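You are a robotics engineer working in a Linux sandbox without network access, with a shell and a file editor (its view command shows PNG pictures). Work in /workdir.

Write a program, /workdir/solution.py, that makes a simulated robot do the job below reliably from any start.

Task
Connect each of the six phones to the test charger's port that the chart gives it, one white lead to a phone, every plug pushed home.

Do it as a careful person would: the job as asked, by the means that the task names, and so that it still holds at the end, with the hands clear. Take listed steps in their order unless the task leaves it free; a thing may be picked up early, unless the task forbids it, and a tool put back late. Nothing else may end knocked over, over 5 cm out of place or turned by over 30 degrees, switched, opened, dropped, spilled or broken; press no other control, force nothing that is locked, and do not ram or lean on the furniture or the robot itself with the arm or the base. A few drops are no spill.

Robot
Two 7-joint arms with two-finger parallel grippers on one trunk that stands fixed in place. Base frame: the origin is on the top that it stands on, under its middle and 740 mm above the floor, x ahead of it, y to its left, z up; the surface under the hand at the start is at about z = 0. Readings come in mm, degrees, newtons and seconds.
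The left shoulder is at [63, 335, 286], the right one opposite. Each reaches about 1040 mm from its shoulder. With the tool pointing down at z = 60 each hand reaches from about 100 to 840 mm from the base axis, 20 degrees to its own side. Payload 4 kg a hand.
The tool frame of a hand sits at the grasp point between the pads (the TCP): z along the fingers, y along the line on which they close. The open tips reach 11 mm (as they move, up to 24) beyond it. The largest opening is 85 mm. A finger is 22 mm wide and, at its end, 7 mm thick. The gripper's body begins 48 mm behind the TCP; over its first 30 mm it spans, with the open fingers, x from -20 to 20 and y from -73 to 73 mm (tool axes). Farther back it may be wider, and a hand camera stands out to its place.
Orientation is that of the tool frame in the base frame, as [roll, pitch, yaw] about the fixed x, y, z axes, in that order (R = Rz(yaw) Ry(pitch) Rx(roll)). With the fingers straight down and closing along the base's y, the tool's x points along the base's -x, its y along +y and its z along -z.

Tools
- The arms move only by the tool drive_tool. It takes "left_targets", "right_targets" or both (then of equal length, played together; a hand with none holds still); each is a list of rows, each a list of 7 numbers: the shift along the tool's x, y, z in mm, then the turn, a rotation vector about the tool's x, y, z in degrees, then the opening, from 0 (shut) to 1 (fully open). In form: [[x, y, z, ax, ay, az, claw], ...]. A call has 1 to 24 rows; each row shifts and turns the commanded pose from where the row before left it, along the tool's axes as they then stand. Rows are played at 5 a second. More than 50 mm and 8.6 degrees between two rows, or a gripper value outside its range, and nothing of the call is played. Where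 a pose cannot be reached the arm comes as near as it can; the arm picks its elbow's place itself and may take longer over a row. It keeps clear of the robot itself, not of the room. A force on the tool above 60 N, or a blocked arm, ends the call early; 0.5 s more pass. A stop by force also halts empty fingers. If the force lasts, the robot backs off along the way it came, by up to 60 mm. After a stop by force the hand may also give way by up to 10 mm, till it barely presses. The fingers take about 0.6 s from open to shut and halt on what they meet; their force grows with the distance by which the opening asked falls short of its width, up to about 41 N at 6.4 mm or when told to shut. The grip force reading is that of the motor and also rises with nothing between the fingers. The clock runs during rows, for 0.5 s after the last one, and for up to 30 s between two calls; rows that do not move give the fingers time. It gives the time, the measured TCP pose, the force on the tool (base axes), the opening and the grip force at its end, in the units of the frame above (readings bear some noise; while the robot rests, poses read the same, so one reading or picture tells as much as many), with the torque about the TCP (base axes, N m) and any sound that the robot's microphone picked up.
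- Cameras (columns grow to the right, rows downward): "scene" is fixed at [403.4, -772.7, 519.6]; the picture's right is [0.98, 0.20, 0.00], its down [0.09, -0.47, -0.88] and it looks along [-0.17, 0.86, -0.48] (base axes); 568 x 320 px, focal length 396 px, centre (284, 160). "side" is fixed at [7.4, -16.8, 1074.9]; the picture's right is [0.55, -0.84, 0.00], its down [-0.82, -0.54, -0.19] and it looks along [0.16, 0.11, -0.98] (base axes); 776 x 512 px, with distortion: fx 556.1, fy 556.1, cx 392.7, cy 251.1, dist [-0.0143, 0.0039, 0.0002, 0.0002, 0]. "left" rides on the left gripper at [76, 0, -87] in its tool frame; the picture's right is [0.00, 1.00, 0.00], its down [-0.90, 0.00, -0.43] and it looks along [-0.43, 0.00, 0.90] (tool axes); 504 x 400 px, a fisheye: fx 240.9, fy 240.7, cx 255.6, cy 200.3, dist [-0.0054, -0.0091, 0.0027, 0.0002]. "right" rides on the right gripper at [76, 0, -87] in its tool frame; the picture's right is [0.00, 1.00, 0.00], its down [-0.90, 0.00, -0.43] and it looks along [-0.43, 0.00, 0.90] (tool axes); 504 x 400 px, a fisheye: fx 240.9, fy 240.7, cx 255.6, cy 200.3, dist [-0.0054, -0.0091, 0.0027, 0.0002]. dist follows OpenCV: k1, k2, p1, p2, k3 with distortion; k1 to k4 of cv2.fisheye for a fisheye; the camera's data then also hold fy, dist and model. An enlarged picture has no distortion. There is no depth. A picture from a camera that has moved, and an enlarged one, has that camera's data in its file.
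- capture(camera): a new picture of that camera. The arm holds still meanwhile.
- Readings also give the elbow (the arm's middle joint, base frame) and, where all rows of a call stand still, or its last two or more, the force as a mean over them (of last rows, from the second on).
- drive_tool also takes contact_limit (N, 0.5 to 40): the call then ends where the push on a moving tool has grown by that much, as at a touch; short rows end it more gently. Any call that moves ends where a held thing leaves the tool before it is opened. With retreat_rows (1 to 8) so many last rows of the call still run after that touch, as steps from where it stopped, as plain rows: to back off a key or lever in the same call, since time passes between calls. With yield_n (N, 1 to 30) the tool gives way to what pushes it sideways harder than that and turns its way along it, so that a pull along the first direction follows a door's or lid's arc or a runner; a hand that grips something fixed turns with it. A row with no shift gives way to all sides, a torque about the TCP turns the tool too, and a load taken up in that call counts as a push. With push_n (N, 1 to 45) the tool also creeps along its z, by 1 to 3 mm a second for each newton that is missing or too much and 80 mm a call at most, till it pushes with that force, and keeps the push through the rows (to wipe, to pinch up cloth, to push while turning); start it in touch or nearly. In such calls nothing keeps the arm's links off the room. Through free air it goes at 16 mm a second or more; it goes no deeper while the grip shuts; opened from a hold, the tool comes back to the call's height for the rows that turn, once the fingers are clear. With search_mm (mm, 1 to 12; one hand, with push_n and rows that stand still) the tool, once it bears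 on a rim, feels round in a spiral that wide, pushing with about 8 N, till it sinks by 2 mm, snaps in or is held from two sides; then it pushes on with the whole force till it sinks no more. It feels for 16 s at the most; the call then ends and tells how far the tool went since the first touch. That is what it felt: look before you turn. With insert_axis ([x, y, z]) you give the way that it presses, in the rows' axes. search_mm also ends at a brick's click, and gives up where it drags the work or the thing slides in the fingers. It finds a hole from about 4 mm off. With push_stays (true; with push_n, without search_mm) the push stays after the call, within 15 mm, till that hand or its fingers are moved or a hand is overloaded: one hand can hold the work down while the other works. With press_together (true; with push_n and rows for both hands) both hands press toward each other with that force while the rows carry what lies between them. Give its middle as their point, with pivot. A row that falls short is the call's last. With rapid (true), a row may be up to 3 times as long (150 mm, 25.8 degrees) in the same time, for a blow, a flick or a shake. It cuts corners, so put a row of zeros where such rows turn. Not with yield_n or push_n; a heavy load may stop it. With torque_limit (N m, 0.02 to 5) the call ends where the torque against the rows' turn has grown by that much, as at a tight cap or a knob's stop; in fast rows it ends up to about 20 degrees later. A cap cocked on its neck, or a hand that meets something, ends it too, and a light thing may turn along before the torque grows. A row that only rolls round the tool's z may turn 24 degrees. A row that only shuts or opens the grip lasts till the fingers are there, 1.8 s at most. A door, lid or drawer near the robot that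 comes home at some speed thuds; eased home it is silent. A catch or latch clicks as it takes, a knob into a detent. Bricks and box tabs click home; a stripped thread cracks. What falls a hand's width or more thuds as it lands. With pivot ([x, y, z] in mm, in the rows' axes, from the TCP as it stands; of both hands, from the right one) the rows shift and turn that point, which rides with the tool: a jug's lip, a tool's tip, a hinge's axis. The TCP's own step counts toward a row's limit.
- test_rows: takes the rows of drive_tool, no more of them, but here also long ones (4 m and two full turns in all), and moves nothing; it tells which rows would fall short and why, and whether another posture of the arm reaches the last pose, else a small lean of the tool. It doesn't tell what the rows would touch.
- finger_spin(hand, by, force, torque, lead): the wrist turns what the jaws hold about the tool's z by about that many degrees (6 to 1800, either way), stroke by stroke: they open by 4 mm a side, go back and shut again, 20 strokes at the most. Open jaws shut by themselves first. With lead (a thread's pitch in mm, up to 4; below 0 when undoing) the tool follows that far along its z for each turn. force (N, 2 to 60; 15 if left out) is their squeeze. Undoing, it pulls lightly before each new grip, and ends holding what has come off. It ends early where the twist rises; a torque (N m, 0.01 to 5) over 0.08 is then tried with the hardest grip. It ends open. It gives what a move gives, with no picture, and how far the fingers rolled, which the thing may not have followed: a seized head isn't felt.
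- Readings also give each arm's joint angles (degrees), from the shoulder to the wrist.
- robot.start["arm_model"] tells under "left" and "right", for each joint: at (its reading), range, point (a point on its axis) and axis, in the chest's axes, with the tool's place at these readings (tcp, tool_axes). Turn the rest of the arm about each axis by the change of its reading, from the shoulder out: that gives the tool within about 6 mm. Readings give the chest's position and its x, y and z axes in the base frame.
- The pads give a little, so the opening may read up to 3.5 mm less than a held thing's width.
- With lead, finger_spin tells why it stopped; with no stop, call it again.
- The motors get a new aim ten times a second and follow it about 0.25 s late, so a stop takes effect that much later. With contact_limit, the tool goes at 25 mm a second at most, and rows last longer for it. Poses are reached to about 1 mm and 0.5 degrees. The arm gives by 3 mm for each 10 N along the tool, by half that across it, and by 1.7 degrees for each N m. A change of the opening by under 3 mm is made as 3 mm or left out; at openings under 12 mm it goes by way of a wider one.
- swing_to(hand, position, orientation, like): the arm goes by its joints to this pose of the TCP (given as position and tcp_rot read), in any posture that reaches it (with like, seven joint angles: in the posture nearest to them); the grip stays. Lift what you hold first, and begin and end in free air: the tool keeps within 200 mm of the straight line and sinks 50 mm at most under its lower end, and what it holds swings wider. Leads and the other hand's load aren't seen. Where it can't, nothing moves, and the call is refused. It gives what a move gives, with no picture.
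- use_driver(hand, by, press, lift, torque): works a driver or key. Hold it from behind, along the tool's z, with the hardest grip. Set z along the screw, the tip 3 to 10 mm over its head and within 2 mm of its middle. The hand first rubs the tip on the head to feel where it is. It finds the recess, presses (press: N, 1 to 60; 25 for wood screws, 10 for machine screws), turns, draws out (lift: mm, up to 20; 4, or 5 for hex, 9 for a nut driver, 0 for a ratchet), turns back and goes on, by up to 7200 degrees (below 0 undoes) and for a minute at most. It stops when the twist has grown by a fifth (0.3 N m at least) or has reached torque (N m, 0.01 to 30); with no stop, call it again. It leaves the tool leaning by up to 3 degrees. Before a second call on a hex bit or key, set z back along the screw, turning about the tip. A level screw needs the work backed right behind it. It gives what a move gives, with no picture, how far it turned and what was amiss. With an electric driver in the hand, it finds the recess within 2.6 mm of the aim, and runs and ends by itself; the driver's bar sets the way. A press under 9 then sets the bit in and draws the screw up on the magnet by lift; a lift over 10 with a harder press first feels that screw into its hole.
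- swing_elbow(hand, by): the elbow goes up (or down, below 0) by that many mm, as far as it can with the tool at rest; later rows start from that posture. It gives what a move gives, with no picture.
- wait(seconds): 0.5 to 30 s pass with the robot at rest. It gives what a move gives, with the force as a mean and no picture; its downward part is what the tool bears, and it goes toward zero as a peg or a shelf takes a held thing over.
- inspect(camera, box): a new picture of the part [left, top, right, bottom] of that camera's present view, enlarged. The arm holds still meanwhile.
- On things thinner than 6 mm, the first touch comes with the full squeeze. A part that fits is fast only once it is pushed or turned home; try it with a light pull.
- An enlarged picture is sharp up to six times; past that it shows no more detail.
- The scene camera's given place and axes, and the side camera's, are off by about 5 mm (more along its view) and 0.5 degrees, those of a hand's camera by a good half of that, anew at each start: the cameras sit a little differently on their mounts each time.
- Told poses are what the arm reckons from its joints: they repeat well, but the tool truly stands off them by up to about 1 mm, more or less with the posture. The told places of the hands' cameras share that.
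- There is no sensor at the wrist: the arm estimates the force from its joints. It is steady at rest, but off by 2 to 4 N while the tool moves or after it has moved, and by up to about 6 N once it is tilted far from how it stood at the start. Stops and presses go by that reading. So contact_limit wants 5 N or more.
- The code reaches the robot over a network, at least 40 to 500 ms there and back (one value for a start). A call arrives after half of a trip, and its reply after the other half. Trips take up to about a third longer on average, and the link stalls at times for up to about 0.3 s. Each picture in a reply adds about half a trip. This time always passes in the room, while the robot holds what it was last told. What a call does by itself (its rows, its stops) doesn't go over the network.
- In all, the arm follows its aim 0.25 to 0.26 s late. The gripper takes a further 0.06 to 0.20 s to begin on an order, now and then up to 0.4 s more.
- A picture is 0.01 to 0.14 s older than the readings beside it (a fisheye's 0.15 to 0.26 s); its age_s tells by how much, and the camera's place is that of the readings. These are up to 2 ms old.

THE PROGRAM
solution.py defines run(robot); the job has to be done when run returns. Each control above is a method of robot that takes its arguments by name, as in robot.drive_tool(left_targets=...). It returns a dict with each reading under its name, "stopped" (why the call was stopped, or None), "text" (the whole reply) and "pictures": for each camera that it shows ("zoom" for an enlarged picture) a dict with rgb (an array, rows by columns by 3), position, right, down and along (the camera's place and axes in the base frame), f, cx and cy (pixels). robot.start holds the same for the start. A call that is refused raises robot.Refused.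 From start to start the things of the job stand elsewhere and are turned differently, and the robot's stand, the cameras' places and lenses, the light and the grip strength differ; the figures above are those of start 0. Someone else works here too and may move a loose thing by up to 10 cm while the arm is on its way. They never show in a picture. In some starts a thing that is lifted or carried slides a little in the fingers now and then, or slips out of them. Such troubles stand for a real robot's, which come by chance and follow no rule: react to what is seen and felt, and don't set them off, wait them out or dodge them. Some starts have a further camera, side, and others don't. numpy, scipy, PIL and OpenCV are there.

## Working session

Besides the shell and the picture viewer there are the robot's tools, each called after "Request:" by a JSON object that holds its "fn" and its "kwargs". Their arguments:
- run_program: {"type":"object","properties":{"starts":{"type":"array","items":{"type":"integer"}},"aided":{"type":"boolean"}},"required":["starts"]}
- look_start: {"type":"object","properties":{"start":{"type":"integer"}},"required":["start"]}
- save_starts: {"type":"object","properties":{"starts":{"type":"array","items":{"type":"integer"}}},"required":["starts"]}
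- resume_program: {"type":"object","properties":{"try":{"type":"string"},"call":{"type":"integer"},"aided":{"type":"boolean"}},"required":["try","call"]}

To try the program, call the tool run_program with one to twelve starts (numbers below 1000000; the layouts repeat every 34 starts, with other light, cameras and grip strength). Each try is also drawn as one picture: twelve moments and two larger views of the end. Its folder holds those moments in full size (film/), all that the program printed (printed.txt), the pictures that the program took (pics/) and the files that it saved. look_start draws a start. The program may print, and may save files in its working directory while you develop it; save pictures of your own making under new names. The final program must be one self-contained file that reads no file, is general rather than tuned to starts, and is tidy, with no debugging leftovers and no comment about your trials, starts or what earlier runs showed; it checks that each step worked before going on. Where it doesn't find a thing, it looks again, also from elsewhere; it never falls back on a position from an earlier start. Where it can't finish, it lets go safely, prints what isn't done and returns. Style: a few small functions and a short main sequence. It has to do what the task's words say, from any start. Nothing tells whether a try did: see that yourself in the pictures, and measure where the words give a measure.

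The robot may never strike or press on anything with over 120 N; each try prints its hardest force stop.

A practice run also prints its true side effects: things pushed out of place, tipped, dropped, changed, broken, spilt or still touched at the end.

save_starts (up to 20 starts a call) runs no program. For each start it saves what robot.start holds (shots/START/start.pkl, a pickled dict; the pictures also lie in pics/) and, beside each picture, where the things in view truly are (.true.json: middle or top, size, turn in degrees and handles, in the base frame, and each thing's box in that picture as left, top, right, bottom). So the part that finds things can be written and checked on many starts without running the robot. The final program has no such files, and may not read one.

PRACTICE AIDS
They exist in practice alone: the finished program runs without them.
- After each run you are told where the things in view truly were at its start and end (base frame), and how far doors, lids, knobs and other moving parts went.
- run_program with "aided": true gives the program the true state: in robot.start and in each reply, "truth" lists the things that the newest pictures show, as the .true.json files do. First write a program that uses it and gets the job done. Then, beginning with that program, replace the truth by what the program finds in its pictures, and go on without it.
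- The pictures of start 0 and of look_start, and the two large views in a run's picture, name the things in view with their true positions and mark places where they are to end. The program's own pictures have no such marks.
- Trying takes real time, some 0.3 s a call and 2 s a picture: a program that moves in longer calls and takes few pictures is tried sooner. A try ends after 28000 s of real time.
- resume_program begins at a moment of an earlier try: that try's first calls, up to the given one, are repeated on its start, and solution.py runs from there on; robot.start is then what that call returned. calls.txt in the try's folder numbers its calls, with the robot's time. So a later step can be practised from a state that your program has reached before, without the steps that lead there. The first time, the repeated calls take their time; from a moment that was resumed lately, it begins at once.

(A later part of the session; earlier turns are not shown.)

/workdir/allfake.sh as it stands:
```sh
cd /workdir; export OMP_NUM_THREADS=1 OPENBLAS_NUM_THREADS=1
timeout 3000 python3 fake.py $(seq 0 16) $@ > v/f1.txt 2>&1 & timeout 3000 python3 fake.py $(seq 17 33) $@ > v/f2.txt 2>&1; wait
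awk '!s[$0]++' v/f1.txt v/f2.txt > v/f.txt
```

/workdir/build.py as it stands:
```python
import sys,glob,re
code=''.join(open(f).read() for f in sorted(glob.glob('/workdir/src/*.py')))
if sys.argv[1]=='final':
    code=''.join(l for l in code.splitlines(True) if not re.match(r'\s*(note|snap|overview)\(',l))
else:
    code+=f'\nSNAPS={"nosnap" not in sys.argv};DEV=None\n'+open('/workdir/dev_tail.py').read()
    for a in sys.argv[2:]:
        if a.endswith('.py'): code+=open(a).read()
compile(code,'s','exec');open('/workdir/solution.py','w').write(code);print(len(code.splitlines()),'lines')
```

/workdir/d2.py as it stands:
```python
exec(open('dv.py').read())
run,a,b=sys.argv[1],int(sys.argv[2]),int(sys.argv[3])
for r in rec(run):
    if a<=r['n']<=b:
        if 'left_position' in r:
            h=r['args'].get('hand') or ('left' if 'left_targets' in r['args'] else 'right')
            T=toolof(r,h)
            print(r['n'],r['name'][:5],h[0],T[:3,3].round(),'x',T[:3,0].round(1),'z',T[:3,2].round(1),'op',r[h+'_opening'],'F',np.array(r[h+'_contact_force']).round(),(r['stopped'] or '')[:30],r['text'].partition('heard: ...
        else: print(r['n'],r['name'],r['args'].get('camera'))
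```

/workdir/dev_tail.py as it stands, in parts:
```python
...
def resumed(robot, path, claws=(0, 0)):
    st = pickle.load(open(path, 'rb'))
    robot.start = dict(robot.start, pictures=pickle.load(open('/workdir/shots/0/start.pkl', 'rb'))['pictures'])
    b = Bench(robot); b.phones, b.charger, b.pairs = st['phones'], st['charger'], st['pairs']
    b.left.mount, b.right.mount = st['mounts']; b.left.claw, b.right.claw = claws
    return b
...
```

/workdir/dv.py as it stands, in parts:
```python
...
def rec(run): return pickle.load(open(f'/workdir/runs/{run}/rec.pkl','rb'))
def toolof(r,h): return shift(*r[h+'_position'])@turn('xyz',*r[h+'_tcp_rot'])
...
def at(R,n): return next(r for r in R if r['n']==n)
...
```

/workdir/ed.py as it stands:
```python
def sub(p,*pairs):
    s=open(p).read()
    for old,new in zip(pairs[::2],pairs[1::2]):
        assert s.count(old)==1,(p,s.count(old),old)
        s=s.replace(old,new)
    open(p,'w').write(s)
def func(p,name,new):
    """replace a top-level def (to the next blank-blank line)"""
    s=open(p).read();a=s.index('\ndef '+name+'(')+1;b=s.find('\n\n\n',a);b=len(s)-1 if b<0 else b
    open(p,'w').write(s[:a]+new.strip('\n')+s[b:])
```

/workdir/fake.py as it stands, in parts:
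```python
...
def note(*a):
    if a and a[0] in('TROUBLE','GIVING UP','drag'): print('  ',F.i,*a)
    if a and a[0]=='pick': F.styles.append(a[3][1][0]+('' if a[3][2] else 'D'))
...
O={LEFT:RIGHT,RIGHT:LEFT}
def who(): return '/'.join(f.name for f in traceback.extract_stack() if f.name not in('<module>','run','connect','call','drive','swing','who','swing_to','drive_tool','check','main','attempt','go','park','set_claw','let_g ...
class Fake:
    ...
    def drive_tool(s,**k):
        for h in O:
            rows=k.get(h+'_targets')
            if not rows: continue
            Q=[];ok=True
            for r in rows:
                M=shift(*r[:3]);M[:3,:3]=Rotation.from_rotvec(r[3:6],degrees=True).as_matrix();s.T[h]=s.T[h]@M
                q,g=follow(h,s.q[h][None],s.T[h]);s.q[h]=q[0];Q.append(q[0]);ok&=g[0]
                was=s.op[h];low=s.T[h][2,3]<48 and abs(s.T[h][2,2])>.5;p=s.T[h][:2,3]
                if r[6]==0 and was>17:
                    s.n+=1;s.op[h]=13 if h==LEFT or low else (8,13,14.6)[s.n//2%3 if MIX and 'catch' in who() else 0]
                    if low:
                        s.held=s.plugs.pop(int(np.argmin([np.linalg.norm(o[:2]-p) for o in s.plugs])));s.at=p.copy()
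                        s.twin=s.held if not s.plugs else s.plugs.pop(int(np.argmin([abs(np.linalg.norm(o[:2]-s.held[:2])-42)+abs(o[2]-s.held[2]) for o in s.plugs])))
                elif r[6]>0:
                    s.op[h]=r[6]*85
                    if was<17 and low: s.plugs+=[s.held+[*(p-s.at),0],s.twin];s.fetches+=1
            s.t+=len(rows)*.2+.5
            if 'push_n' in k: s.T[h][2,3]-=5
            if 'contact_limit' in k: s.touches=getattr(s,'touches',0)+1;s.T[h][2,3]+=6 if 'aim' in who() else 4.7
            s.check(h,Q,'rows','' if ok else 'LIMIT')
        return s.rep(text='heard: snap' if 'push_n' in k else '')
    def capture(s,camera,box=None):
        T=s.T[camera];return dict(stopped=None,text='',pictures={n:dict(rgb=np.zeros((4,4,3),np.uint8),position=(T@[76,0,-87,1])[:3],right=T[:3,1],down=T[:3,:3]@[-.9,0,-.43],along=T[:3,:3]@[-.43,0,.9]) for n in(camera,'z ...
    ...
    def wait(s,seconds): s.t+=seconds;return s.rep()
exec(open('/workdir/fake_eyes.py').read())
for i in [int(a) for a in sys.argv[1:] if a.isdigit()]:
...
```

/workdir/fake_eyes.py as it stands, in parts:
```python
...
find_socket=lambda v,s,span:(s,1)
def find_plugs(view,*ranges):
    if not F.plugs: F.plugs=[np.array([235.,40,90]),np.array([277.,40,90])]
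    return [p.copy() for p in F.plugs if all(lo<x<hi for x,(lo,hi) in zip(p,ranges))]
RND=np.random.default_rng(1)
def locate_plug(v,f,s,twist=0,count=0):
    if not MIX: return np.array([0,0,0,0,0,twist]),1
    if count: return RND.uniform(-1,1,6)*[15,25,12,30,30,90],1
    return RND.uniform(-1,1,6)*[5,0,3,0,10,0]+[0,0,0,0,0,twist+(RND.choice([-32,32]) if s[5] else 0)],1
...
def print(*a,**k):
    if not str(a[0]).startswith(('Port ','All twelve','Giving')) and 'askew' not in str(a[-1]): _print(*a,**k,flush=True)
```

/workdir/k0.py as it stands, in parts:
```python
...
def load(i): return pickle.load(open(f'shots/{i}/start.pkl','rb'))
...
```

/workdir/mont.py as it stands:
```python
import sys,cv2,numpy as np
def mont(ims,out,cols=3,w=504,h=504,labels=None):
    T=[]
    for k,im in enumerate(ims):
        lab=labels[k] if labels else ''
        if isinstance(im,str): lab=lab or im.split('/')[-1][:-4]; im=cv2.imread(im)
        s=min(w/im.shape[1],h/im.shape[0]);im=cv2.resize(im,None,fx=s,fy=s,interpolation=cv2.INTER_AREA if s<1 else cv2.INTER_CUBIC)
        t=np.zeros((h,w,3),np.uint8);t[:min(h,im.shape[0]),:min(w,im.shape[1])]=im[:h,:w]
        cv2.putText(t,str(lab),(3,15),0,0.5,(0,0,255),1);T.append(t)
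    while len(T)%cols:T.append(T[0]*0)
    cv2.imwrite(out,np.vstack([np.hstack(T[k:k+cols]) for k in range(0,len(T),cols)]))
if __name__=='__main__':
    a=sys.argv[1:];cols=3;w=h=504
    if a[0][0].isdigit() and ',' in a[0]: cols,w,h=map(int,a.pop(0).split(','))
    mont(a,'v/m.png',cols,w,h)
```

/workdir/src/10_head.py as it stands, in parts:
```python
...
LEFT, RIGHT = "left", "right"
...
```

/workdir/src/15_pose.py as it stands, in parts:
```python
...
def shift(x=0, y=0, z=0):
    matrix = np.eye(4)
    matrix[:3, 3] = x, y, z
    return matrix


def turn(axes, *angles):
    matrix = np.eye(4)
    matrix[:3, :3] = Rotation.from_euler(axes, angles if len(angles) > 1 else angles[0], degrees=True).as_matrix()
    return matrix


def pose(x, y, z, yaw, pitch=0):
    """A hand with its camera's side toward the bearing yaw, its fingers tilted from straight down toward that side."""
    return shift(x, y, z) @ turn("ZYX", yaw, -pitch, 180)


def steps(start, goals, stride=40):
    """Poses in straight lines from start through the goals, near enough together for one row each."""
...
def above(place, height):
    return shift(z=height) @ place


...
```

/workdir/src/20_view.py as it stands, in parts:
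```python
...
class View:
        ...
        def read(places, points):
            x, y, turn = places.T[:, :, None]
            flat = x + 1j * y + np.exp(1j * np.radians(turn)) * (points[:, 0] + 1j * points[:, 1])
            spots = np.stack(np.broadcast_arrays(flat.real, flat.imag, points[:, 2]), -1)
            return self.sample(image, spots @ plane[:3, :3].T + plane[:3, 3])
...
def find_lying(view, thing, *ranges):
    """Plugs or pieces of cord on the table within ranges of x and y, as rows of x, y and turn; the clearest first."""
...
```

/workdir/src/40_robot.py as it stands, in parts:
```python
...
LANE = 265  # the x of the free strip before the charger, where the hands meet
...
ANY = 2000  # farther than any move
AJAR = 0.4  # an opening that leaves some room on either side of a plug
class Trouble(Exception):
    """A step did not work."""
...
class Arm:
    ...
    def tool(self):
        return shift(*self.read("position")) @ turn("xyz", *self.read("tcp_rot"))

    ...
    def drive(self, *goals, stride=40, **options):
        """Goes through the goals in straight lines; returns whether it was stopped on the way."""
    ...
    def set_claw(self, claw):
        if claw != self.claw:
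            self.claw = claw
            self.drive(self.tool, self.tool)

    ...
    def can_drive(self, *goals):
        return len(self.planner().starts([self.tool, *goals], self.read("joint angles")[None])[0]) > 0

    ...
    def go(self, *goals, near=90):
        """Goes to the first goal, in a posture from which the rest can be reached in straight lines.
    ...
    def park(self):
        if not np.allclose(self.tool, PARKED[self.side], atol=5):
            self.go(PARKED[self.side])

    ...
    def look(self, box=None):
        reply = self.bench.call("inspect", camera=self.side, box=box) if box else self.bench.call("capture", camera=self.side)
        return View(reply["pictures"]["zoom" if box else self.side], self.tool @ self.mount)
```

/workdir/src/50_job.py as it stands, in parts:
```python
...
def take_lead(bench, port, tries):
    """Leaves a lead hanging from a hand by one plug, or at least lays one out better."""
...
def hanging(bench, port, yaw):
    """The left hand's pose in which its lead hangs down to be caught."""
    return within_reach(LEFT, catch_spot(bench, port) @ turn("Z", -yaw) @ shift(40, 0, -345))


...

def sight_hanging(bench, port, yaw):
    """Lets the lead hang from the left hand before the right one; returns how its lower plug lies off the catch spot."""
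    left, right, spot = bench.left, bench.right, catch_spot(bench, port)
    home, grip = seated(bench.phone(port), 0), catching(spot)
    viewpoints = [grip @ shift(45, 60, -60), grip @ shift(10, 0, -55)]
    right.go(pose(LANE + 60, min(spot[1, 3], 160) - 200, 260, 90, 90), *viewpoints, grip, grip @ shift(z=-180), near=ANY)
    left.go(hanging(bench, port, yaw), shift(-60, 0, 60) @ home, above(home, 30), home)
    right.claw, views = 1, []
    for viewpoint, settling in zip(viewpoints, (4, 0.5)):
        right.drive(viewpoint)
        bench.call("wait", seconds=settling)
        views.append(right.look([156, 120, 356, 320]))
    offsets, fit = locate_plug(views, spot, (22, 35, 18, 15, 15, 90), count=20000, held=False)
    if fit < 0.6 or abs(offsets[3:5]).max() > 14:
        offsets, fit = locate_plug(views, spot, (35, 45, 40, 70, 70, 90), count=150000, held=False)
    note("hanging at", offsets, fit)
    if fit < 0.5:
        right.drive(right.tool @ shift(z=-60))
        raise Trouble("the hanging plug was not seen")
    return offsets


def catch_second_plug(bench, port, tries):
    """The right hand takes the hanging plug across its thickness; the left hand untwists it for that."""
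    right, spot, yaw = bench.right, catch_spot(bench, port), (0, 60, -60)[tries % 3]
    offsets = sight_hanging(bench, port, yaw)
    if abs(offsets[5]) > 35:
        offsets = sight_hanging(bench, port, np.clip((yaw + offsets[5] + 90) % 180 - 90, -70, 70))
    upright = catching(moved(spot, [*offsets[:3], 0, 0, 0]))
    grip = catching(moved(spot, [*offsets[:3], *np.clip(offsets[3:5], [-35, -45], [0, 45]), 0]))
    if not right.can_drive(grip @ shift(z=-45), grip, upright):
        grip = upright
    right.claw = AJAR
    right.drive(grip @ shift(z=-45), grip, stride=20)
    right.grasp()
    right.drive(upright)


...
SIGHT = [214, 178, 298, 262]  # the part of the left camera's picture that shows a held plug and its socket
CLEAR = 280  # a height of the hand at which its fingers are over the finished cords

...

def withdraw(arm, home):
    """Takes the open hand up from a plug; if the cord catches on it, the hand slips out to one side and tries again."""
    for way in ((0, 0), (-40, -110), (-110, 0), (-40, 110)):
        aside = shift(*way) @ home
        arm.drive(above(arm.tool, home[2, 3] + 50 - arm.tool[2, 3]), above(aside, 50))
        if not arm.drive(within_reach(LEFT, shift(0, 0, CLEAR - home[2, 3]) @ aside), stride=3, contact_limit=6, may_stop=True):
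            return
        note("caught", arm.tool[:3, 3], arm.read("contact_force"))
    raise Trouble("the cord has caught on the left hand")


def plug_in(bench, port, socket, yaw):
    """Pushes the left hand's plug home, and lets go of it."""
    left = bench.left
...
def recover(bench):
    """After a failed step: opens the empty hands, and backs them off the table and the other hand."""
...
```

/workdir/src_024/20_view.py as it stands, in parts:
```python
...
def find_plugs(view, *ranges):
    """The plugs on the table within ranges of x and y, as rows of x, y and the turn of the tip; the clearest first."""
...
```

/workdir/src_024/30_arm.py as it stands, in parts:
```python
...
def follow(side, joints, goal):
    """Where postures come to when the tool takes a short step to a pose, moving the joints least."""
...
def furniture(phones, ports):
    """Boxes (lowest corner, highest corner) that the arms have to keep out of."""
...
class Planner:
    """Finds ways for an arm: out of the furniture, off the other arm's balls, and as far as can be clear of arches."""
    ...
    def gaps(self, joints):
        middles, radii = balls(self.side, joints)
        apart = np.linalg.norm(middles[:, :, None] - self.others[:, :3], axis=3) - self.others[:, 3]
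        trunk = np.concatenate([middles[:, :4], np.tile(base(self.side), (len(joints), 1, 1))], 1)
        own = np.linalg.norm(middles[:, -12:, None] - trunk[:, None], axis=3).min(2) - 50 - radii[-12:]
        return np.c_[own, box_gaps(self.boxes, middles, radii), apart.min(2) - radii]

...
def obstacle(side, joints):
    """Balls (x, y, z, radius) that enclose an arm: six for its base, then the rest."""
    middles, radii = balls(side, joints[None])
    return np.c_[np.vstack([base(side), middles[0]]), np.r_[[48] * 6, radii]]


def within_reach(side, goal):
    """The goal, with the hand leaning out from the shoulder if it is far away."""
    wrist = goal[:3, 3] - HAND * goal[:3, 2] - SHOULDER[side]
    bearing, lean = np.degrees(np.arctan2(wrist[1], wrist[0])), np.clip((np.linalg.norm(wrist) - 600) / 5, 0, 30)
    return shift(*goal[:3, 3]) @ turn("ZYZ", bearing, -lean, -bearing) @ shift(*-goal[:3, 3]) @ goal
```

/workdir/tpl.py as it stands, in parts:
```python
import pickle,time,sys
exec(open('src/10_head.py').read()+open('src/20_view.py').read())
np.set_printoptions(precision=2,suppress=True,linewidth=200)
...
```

```bash
cd /workdir && python3 - <<'E'
exec(open('ed.py').read())
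V,J,B,A='src/20_view.py','src/50_job.py','src/40_robot.py','src/30_arm.py'
sub(J,'''def sight_hanging(bench, port, yaw):''','''def sight_hanging(bench, port, yaw, again=False):''',
'''    right.go(pose(LANE + 60, min(spot[1, 3], 160) - 200, 260, 90, 90), *viewpoints, grip, grip @ shift(z=-180), near=ANY)
    left.go(hanging(bench, port, yaw), shift(-60, 0, 60) @ home, above(home, 30), home)
''','''    if again:
        right.drive(right.tool @ shift(z=-60))
    else:
        right.go(pose(LANE + 60, min(spot[1, 3], 160) - 200, 260, 90, 90), *viewpoints, grip, grip @ shift(z=-180))
    left.go(hanging(bench, port, yaw), shift(-60, 0, 60) @ home, above(home, 30), home, near=ANY if again else 90)
''','% 180 - 90, -70, 70))','% 180 - 90, -70, 70), again=True)','CLEAR = 280','CLEAR = 290')
func(J,'withdraw','''
def withdraw(arm, home):
    """Takes the open hand up from a plug; if the cord catches on it, the hand slips out to one side and tries again."""
    for way in ((0, 0), (-40, -110), (-110, 0), (-40, 110)):
        low = shift(*way, 50) @ home
        path = [above(arm.tool, low[2, 3] - arm.tool[2, 3]), low, within_reach(LEFT, above(low, CLEAR - low[2, 3]))]
        if not any(way) or arm.can_drive(*path):
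            arm.drive(*path[:2])
            if not arm.drive(path[2], stride=3, contact_limit=6, may_stop=True):
                return
            note("caught", arm.tool[:3, 3], arm.read("contact_force"))
    raise Trouble("the cord has caught on the left hand")
''')
sub('fake_eyes.py','def find_plugs(view,*ranges):','def find_lying(view,thing,*ranges):','twist=0,count=0)','twist=0,count=0,held=1)')
sub('fake.py',"if 'contact_limit' in k: s.touches","if 'contact_limit' in k and 'withdraw' not in who(): s.touches","'go','park','set_claw','let_go')","'go','park','set_claw','let_go','<genexpr>')")
E
python3 build.py dev; export OMP_NUM_THREADS=1 OPENBLAS_NUM_THREADS=1; (timeout 570 python3 fake.py 0 5 9 13 22 -t -m > v/f1.txt 2>&1 & timeout 570 python3 fake.py 12 6 20 10 2 -t -m > v/f2.txt 2>&1; wait); awk '!s[$0]++' v/f1.txt v/f2.txt | cut -c1-200 | head -70
```

```text
1284 lines
  0 take_lead/pick/reach r rows room 1 (box10 ball21 at2) arm 296  [ 99. -54.  24.] [ 49.  41. -46. 137.  68.  30.  99.]
  0 take_lead/pick/grasp r rows room 1 (box10 ball21 at0) arm 296  [ 99. -54.  24.] [ 49.  41. -46. 137.  68.  30.  99.]
  0 pass_second_plug/take_over/approach l swing room 129 (box11 ball20 at12) arm 5  [  62. -302.  355.] [ 32.  52. -75.  78.   2.  48. 134.]
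0 [418.  46.   0.] [332.  24.  -0.] 12 T 1190 cpu 62 r r r r r r
5 [414.  44.   0.] [334.  37.  -6.] 10 T 1219 cpu 72 r r r r r r
9 [467.  -2.   0.] [367.  -8.  14.] 12 T 1116 cpu 54 r r r r l r
13 [469. 192.   0.] [389. 180.   6.] 10 T 1405 cpu 81 l r l r r r
22 [492. 197.   0.] [369. 181.  12.] 10 T 1202 cpu 62 l r r r r r
  12 survey l swing room 13 (box1 ball6 at0) arm 161  [458. 149. 438.] [-48. -25. -69. 102.   5.  49.  98.]
12 [472.  -7.   0.] [373.   6.  14.] 10 T 1196 cpu 66 r r r r r r
6 [470.  41.   0.] [369.  49.   7.] 11 T 1147 cpu 61 r r r r r l
20 [464. -12.   0.] [381.  -4.  -8.] 10 T 1037 cpu 50 r r r l r r
  10 take_lead/pick/reach l rows room 2 (box10 ball22 at1) arm 237  [130. -10.  24.] [  75.   36.   -5.  124.    8.   20. -132.]
  10 take_lead/pick/grasp l rows room 2 (box10 ball22 at1) arm 237  [130. -10.  24.] [  75.   36.   -5.  124.    8.   20. -132.]
   10 drag (array([180.,  40.,  80.]), Style(penalty=0, side='right', ahead=14, flip=0, tilt=0, skew=0))
10 [469.  94.   0.] [388.  78.  -2.] 12 T 1198 cpu 69 r r r r r lD r
2 [466.  -5.   0.] [354. -28.   0.] 12 T 1014 cpu 46 r r l r r r
```

```bash
cd /workdir; (sh allfake.sh -t > /dev/null 2>&1 &) ; sed -n '1,3p;93,99p' runs/024_start22/calls.txt | cut -c1-140; cat > cn.py <<'E'
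import sys,pickle
# my call number -> calls.txt line
for a in sys.argv[1:]:
    run,n=a.split(':');R=pickle.load(open(f'runs/{run}/rec.pkl','rb'));r=next(r for r in R if r['n']==int(n))
    print(a,r['name'],r.get('clock'));L=open(f'runs/{run}/calls.txt').read().split('\n')
    k=int(n)+sum('REFUSED' in l and int(l.split()[0])<=int(n) for l in open(f'runs/{run}/log.txt'))
    print('   ',*[l[:70] for l in L[k-2:k+1]],sep='\n   ')
E
python3 cn.py 024_start22:94 024_start22:429 024_start12:435 024_start19:456; cat x3.py | head -20
```

```text
1 0.1 s inspect
2 0.6 s inspect
3 9.4 s swing_to
93 214.1 s drive_tool
94 215.5 s drive_tool
95 217.6 s drive_tool
96 219.0 s drive_tool
97 219.2 s capture
98 224.9 s swing_to
99 229.6 s swing_to
024_start22:94 drive_tool 215.5
   
   93 214.1 s drive_tool
   94 215.5 s drive_tool
   95 217.6 s drive_tool
024_start22:429 drive_tool 962.3
   
   428 960.9 s drive_tool
   429 962.3 s drive_tool
   430 964.2 s drive_tool
024_start12:435 drive_tool 1029.0
   
   436 1030.9 s drive_tool
   437 1032.6 s drive_tool
   438 1033.0 s capture
024_start19:456 drive_tool 982.4
   
   455 981.0 s drive_tool
   456 982.4 s drive_tool
   457 982.5 s capture

def DEV(robot):
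    b = resumed(robot, '/workdir/runs/021_start12/state.pkl', (AJAR, 0)); R = b.right
    def to(q, tag, back=True):
        q0 = R.read('joint angles'); _, _, p, a = chain(RIGHT, np.array([q], float))
        try:
            b.call('swing_to', hand=RIGHT, position=p[0].tolist(), orientation=Rotation.from_matrix(a[0]).as_euler('xyz', degrees=True).tolist(), like=list(map(float, q)))
            note(tag, 'ok', R.read('joint angles'))
            return True
        except b.robot.Refused as e: note(tag, str(e)); return False
    q0 = R.read('joint angles'); q1 = np.array([84.2, 10.2, 62.0, 95.0, -33.5, 88.1, -81.1]); note(q0)
    if to(q1, 'full'): return
    to(q0 + [0, 0, 0, 0, 0, 0, 5], 'q7+5')
    to(q0 + [0, 0, 0, -5, 0, 0, 5], 'q4-5')
    for part in (0.1, 0.3, 0.5, 0.7, 1):
        if not to(q0 + (q1 - q0) * part, part): break
    R.drive(above(R.tool, 60))
    if to(q1, 'after lift'): return
    R.set_claw(AJAR); b.call('wait', seconds=2)
    to(q1, 'after drop')
```

```bash
cd /workdir && cat > x4.py <<'E'

def locate(robot):
    import glob
    for f in glob.glob('/workdir/runs/024_start*/rec.pkl'):
        for r in pickle.load(open(f, 'rb')):
            if 'left_position' in r and abs(r['clock'] - robot.start['clock']) < 3 and np.allclose(r['left_joint angles'], robot.start['left_joint angles'], atol=.3): return f[:-8], r['n']
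def DEV(robot):
    run, n = locate(robot); note(run, n)
    b = resumed(robot, run + '/state.pkl', (0 if robot.start['left_opening'] < 17 else AJAR, AJAR))
    ports = [int(l.split()[3]) - 1 for l in open(run + '/log.txt') if '--- ' in l and 'plug_charger' in l and int(l.split()[0]) < n]
    for p in ports: b.plugged[p] = 2
    if b.left.holds:
        home = b.left.tool; b.left.set_claw(AJAR)
        try: withdraw(b.left, home)
        finally: robot.capture(camera='side'); b.left.look()
        b.left.park(); robot.capture(camera='side')
    else:
        for tries in range(4):
            try: take_lead(b, 4, tries)
            except Trouble as t: note('TROUBLE', t); recover(b)
            if b.left.holds or b.right.holds: break
E
python3 build.py dev x4.py
```

```text
1305 lines
```

Request:
{"fn": "resume_program", "kwargs": {"try": "024_start22", "call": 94}}

```text
start 22: the program ran to its end; ended at 247 s after 11 calls; force stops 0; side effects: none; picture: runs/025_start22/film.png
truly, at the start (base frame, mm): white charging lead middle [122.0, 441.0, 2.0]; charging lead plug middle [147.0, 333.0, 4.0], turned 24.0 degrees; charging lead plug middle [185.0, 350.0, 4.0], turned 24.0 degrees; white charging lead middle [199.0, 422.0, 2.0]; charging lead plug middle [237.0, 319.0, 4.0], turned 32.0 degrees; charging lead plug middle [273.0, 341.0, 4.0], turned 32.0 degrees; white charging lead middle [357.0, 488.0, 2.0]; charging lead plug middle [369.0, 378.0, 4.0], turned 18.0 degrees; charging lead plug middle [409.0, 391.0, 4.0], turned 18.0 degrees; white charging lead middle [231.0, -91.0, 2.0]; charging lead plug middle [196.0, 13.0, 4.0], turned 8.0 degrees; charging lead plug middle [238.0, 19.0, 4.0], turned 8.0 degrees; white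 charging lead middle [263.0, -4.0, 2.0]; charging lead plug middle [211.0, 94.0, 4.0], turned -19.0 degrees; charging lead plug middle [250.0, 80.0, 4.0], turned -19.0 degrees; white charging lead middle [356.0, -112.0, 2.0]
truly, at the end (base frame, mm): white charging lead middle [122.0, 441.0, 2.0]; charging lead plug middle [147.0, 333.0, 4.0], turned 24.0 degrees; charging lead plug middle [185.0, 350.0, 4.0], turned 24.0 degrees; white charging lead middle [198.0, 421.0, 2.0]; charging lead plug middle [237.0, 319.0, 4.0], turned 32.0 degrees; charging lead plug middle [271.0, 340.0, 4.0], turned 35.0 degrees; white charging lead middle [223.0, 416.0, 74.0]; charging lead plug middle [262.0, 472.0, 5.0], turned -113.0 degrees; charging lead plug middle [324.0, 322.0, 53.0], turned -75.0 degrees; white charging lead middle [231.0, -91.0, 2.0]; charging lead plug middle [196.0, 13.0, 4.0], turned 8.0 degrees; charging lead plug middle [238.0, 19.0, 4.0], turned 8.0 degrees; white charging lead middle [263.0, -4.0, 2.0]; charging lead plug middle [211.0, 94.0, 4.0], turned -19.0 degrees; charging lead plug middle [250.0, 80.0, 4.0], turned -19.0 degrees; white charging lead middle [356.0, -112.0, 2.0]
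```

```bash
cd /workdir && cat runs/025_start22/log.txt | cut -c1-150; python3 d2.py 025_start22 0 20; python3 - <<'E'
import glob
from mont import mont
f=sorted(glob.glob('runs/025_start22/pics/*.png'));print(f)
mont([x for x in f if '000_' not in x][-3:],'v/m.png',3,600,420,None)
E
```

```text
  0     0 /workdir/runs/024_start22 94
  3   224 caught [346.6 281.2 178.7] [3.2 0.70 -0.20]
  4   226   ! drive_tool None heard: pop
  6   236   ! drive_tool None heard: thud
 11   247 END real 371.08
1 drive l [345. 282.  74.] x [-1.  -0.2 -0. ] z [ 0. -0. -1.] op 34.0 F [1. 2. 2.]  
2 drive l [346. 282. 118.] x [-1.  -0.2 -0. ] z [ 0.  0. -1.] op 34.0 F [-0.  2. -1.]  
3 drive l [347. 281. 179.] x [-1.  -0.2 -0. ] z [ 0.  0. -1.] op 34.0 F [ 3.  1. -0.] stopped in row 23 (left hand): 
4 drive l [304. 392. 125.] x [-1.  -0.2 -0. ] z [ 0.  0. -1.] op 34.0 F [0. 0. 2.]  pop
5 drive l [303. 391. 197.] x [-1.  -0.2 -0. ] z [ 0.  0. -1.] op 34.0 F [1. 2. 0.]  
6 drive l [304. 392. 269.] x [-1.  -0.2 -0. ] z [ 0. -0. -1.] op 34.0 F [4. 2. 0.]  thud
7 drive l [304. 392. 290.] x [-1.  -0.2 -0. ] z [ 0. -0. -1.] op 34.0 F [2. 3. 1.]  
8 capture side
9 capture left
10 swing l [520. 335. 520.] x [0.7 0.  0.7] z [ 0.7 -0.  -0.7] op 34.0 F [-1.  2.  4.]  
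11 capture side
['runs/025_start22/pics/127_side.png', 'runs/025_start22/pics/128_left.png', 'runs/025_start22/pics/130_side.png']
```

View /workdir/v/m.png

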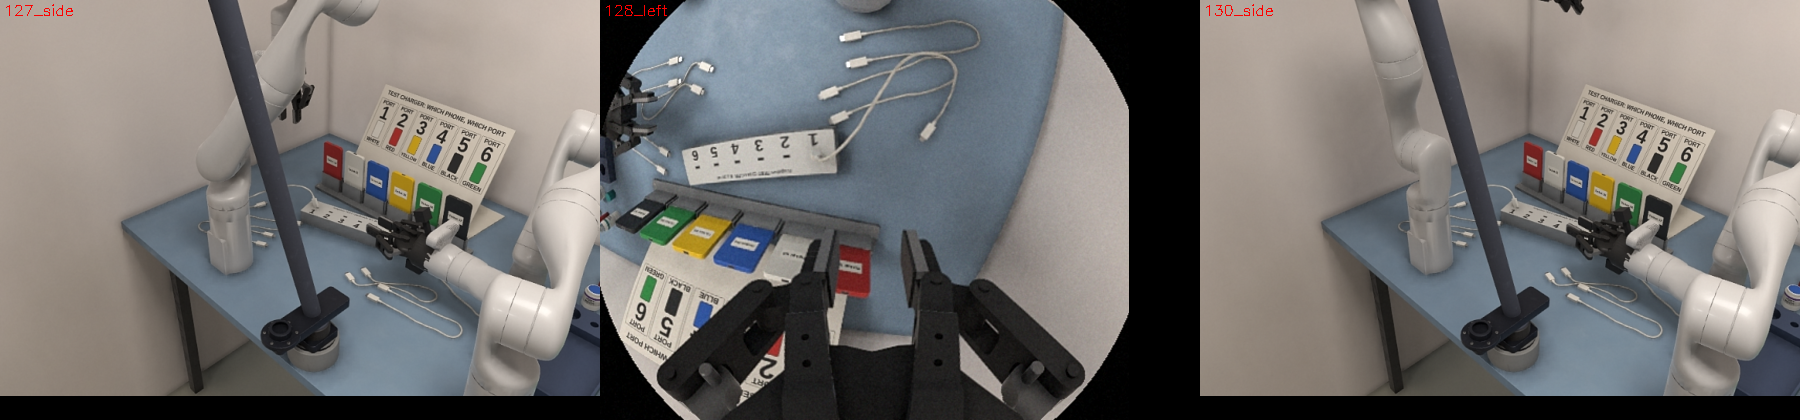

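```bash
cd /workdir && cat > g2.py <<'E'
exec(open('dv.py').read())
for run,n in(('024_start22',95),('024_start22',430),('024_start12',436),('024_start9',535),('024_start9',81)):
    r=at(rec(run),n);st=pickle.load(open(f'runs/{run}/state.pkl','rb'));home=toolof(r,LEFT);q0=np.array(r['left_joint angles'])
    P=Planner(LEFT,q0,furniture(st['phones'],[]),np.zeros((0,2,3)),obstacle(RIGHT,np.array(r['right_joint angles'])),9e9)
    for way,tw in(((0,0),0),((-40,-110),0),((-90,-90),45)):
        low=shift(*way,50)@home@turn('Z',tw);q=q0[None];ok=True;g=1e9
        for s in steps(home,[above(home,50),low,within_reach(LEFT,above(low,290-low[2,3]))]):
            q,k=follow(LEFT,q,s);G=P.gaps(q)[0,:-8]
            if G.min()<g: g=G.min();gi=G.argmin()
            if not k[0] and ok: ok=False;print('   limit at',s[:3,3].round(),q[0].round())
        print(run,n,way,ok,round(g),gi,q[0].round())
E
python3 g2.py; cat v/f1.txt v/f2.txt | cut -c1-170 | awk '!s[$0]++' | head -60
```

```text
024_start22 95 (0, 0) True 56 18 [-101.  -40.  -65.  111.  -36.   88. -148.]
   limit at [305. 172. 290.] [ -81.  -45.  -63.  111.  -39.   92. -167.]
024_start22 95 (-40, -110) False -42 18 [ -81.  -45.  -63.  111.  -39.   92. -167.]
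024_start22 95 (-90, -90) True -32 18 [ -65.  -38.  -57.  117.  -31.   86. -130.]
024_start22 430 (0, 0) True 45 30 [-16.  34. -85.  94.  34.  83. 104.]
024_start22 430 (-40, -110) True 45 30 [  7.  37. -77.  85.  36.  86.  92.]
024_start22 430 (-90, -90) True 45 30 [  2.  39. -92.  94.  39.  88. 125.]
024_start12 436 (0, 0) True 66 30 [  2.  30. -71.  90.  31.  80.  92.]
024_start12 436 (-40, -110) True 66 30 [ 24.  36. -64.  78.  35.  85.  81.]
024_start12 436 (-90, -90) True 66 30 [ 20.  37. -78.  86.  39.  86. 115.]
024_start9 535 (0, 0) True 47 30 [ 50.  29.  -3.  71.   2.  79. 115.]
024_start9 535 (-40, -110) True 47 30 [ 60.  30.  -3.  71.   2.  66. 105.]
024_start9 535 (-90, -90) True 47 30 [ 56.  30. -16.  71.   9.  74. 141.]
024_start9 81 (0, 0) True 75 30 [ 28.  11. -14.  98.   2.  72. 125.]
024_start9 81 (-40, -110) True 75 30 [ 44.  18. -15.  89.   4.  74. 109.]
024_start9 81 (-90, -90) True 75 30 [ 36.  13. -30.  96.   6.  72. 147.]
  0 take_lead/pick/reach r rows room 1 (box10 ball21 at2) arm 296  [ 99. -54.  24.] [ 49.  41. -46. 137.  68.  30.  99.]
  0 take_lead/pick/grasp r rows room 1 (box10 ball21 at0) arm 296  [ 99. -54.  24.] [ 49.  41. -46. 137.  68.  30.  99.]
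0 [418.  46.   0.] [332.  24.  -0.] 12 T 946 cpu 42 r r r r r r
  1 plug_charger/plug_in/withdraw l rows room 180 (box8 ball21 at0) arm 313 LIMIT [393. 216. 290.] [ -5.   9. -29. 101.   4.  71. 166.]
1 [468. 101.   0.] [374. 113. -10.] 12 T 980 cpu 46 l r r r r r
2 [466.  -5.   0.] [354. -28.   0.] 12 T 944 cpu 51 r r l r r r
   3 drag (array([117., 660., -63.]), Style(penalty=250, side='left', ahead=-12, flip=0, tilt=0, skew=0))
3 [468. 394.   0.] [370. 402.  12.] 12 T 1092 cpu 66 l l lD l r r r
4 [472.  95.   0.] [377.  95.  -0.] 12 T 946 cpu 54 r r r r r r
5 [414.  44.   0.] [334.  37.  -6.] 10 T 944 cpu 59 r r r r r r
6 [470.  41.   0.] [369.  49.   7.] 11 T 959 cpu 57 r r r r r l
7 [471.  -5.   1.] [394. -18.   2.] 11 T 930 cpu 57 r r r r r r
17 [420.  49.   0.] [314.  33.  -0.] 10 T 943 cpu 43 r r r r r r
18 [416.  43.   0.] [309.  53.  -4.] 10 T 950 cpu 44 r r r r r r
19 [466.  -7.  -0.] [389.  -9.   2.] 10 T 935 cpu 48 r r r r r r
20 [464. -12.   0.] [381.  -4.  -8.] 10 T 975 cpu 51 r r r l r r
21 [475.  -7.   0.] [369.  -0.  12.] 10 T 933 cpu 49 r r r r r r
22 [492. 197.   0.] [369. 181.  12.] 10 T 984 cpu 49 l r r r r r
23 [467.  -5.   0.] [358. -16.  -9.] 10 T 943 cpu 52 r r r r r r
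24 [466.  -0.   0.] [348.   4.  -4.] 10 T 937 cpu 56 r r r r r r
   25 drag (array([132., 663., -73.]), Style(penalty=250, side='left', ahead=-12, flip=180, tilt=0, skew=0))
```

```bash
cd /workdir && python3 - <<'E'
exec(open('ed.py').read())
J='src/50_job.py'
func(J,'withdraw','''
def withdraw(arm, home):
    """Takes the open hand gently up from a plug.  If the cord hangs on its knuckle, it slips out from under it."""
    for back in (0, 90, 50):
        low = shift(-back, -back, 50) @ home @ turn("Z", min(back, 45))
        path = [above(home, 50), low, within_reach(LEFT, above(low, CLEAR - low[2, 3]))]
        if not back or arm.can_drive(*path):
            arm.drive(path[0])
            if not arm.drive(*path[1:], stride=3, contact_limit=6, may_stop=True):
                return
            note("caught", arm.tool[:3, 3], arm.read("contact_force"))
    raise Trouble("the cord has caught on the left hand")
''')
E
sleep 420; cat v/f1.txt v/f2.txt | cut -c1-170 | awk '!s[$0]++' | awk '($1>=8 && $1<=16) || $1>=25'
```

```text
8 [471.  -8.  -0.] [364.   3.  -3.] 12 T 944 cpu 50 r r r r r r
9 [467.  -2.   0.] [367.  -8.  14.] 12 T 975 cpu 71 r r r r l r
  10 take_lead/pick/reach l rows room 2 (box10 ball22 at1) arm 237  [130. -10.  24.] [  75.   36.   -5.  124.    8.   20. -132.]
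  10 take_lead/pick/grasp l rows room 2 (box10 ball22 at1) arm 237  [130. -10.  24.] [  75.   36.   -5.  124.    8.   20. -132.]
   10 drag (array([180.,  40.,  80.]), Style(penalty=0, side='right', ahead=14, flip=0, tilt=0, skew=0))
10 [469.  94.   0.] [388.  78.  -2.] 12 T 1005 cpu 81 r r r r r lD r
   11 drag (array([190., 259., -90.]), Style(penalty=0, side='right', ahead=14, flip=0, tilt=0, skew=0))
   11 drag (array([208., 289., -81.]), Style(penalty=0, side='right', ahead=14, flip=0, tilt=0, skew=0))
   11 drag (array([198., 258., -89.]), Style(penalty=0, side='right', ahead=14, flip=0, tilt=0, skew=0))
   11 drag (array([216., 534., -82.]), Style(penalty=250, side='left', ahead=-12, flip=0, tilt=0, skew=0))
11 [469. 291.  -0.] [357. 306.  -1.] 12 T 1184 cpu 100 l rD rD rD lD l r r r r
  12 survey l swing room 13 (box1 ball6 at0) arm 161  [458. 149. 438.] [-48. -25. -69. 102.   5.  49.  98.]
12 [472.  -7.   0.] [373.   6.  14.] 10 T 927 cpu 65 r r r r r r
13 [469. 192.   0.] [389. 180.   6.] 10 T 1003 cpu 70 l r l r r r
   25 drag (array([132., 663., -73.]), Style(penalty=250, side='left', ahead=-12, flip=180, tilt=0, skew=0))
25 [469. 395.   0.] [368. 396. -15.] 10 T 1077 cpu 76 l l lD l r r r
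26 [469.  95.   0.] [387.  92.   6.] 10 T 986 cpu 59 l r r r r r
27 [469.  -4.   0.] [386.  10.  -8.] 10 T 940 cpu 72 r r r r r r
28 [468.  94.   0.] [380.  96.   2.] 10 T 950 cpu 61 r r r r r r
29 [473.   4.   0.] [360.  10.  -0.] 10 T 1008 cpu 69 r r r l l r
30 [477. 191.   0.] [363. 183.   8.] 10 T 975 cpu 67 l r r r r r
31 [464.  -5.   0.] [378.  -3.   3.] 10 T 979 cpu 67 r r r r l r
```

```bash
cd /workdir && python3 build.py dev && rm -rf src_026 && cp -r src src_026 && wc -l src/* solution.py && python3 -c "import ast;ast.parse(open('solution.py').read())"
```

```text
1284 lines
    28 src/10_head.py
    55 src/15_pose.py
   250 src/20_view.py
   189 src/30_arm.py
   155 src/40_robot.py
   556 src/50_job.py
  1284 solution.py
  2517 total
```

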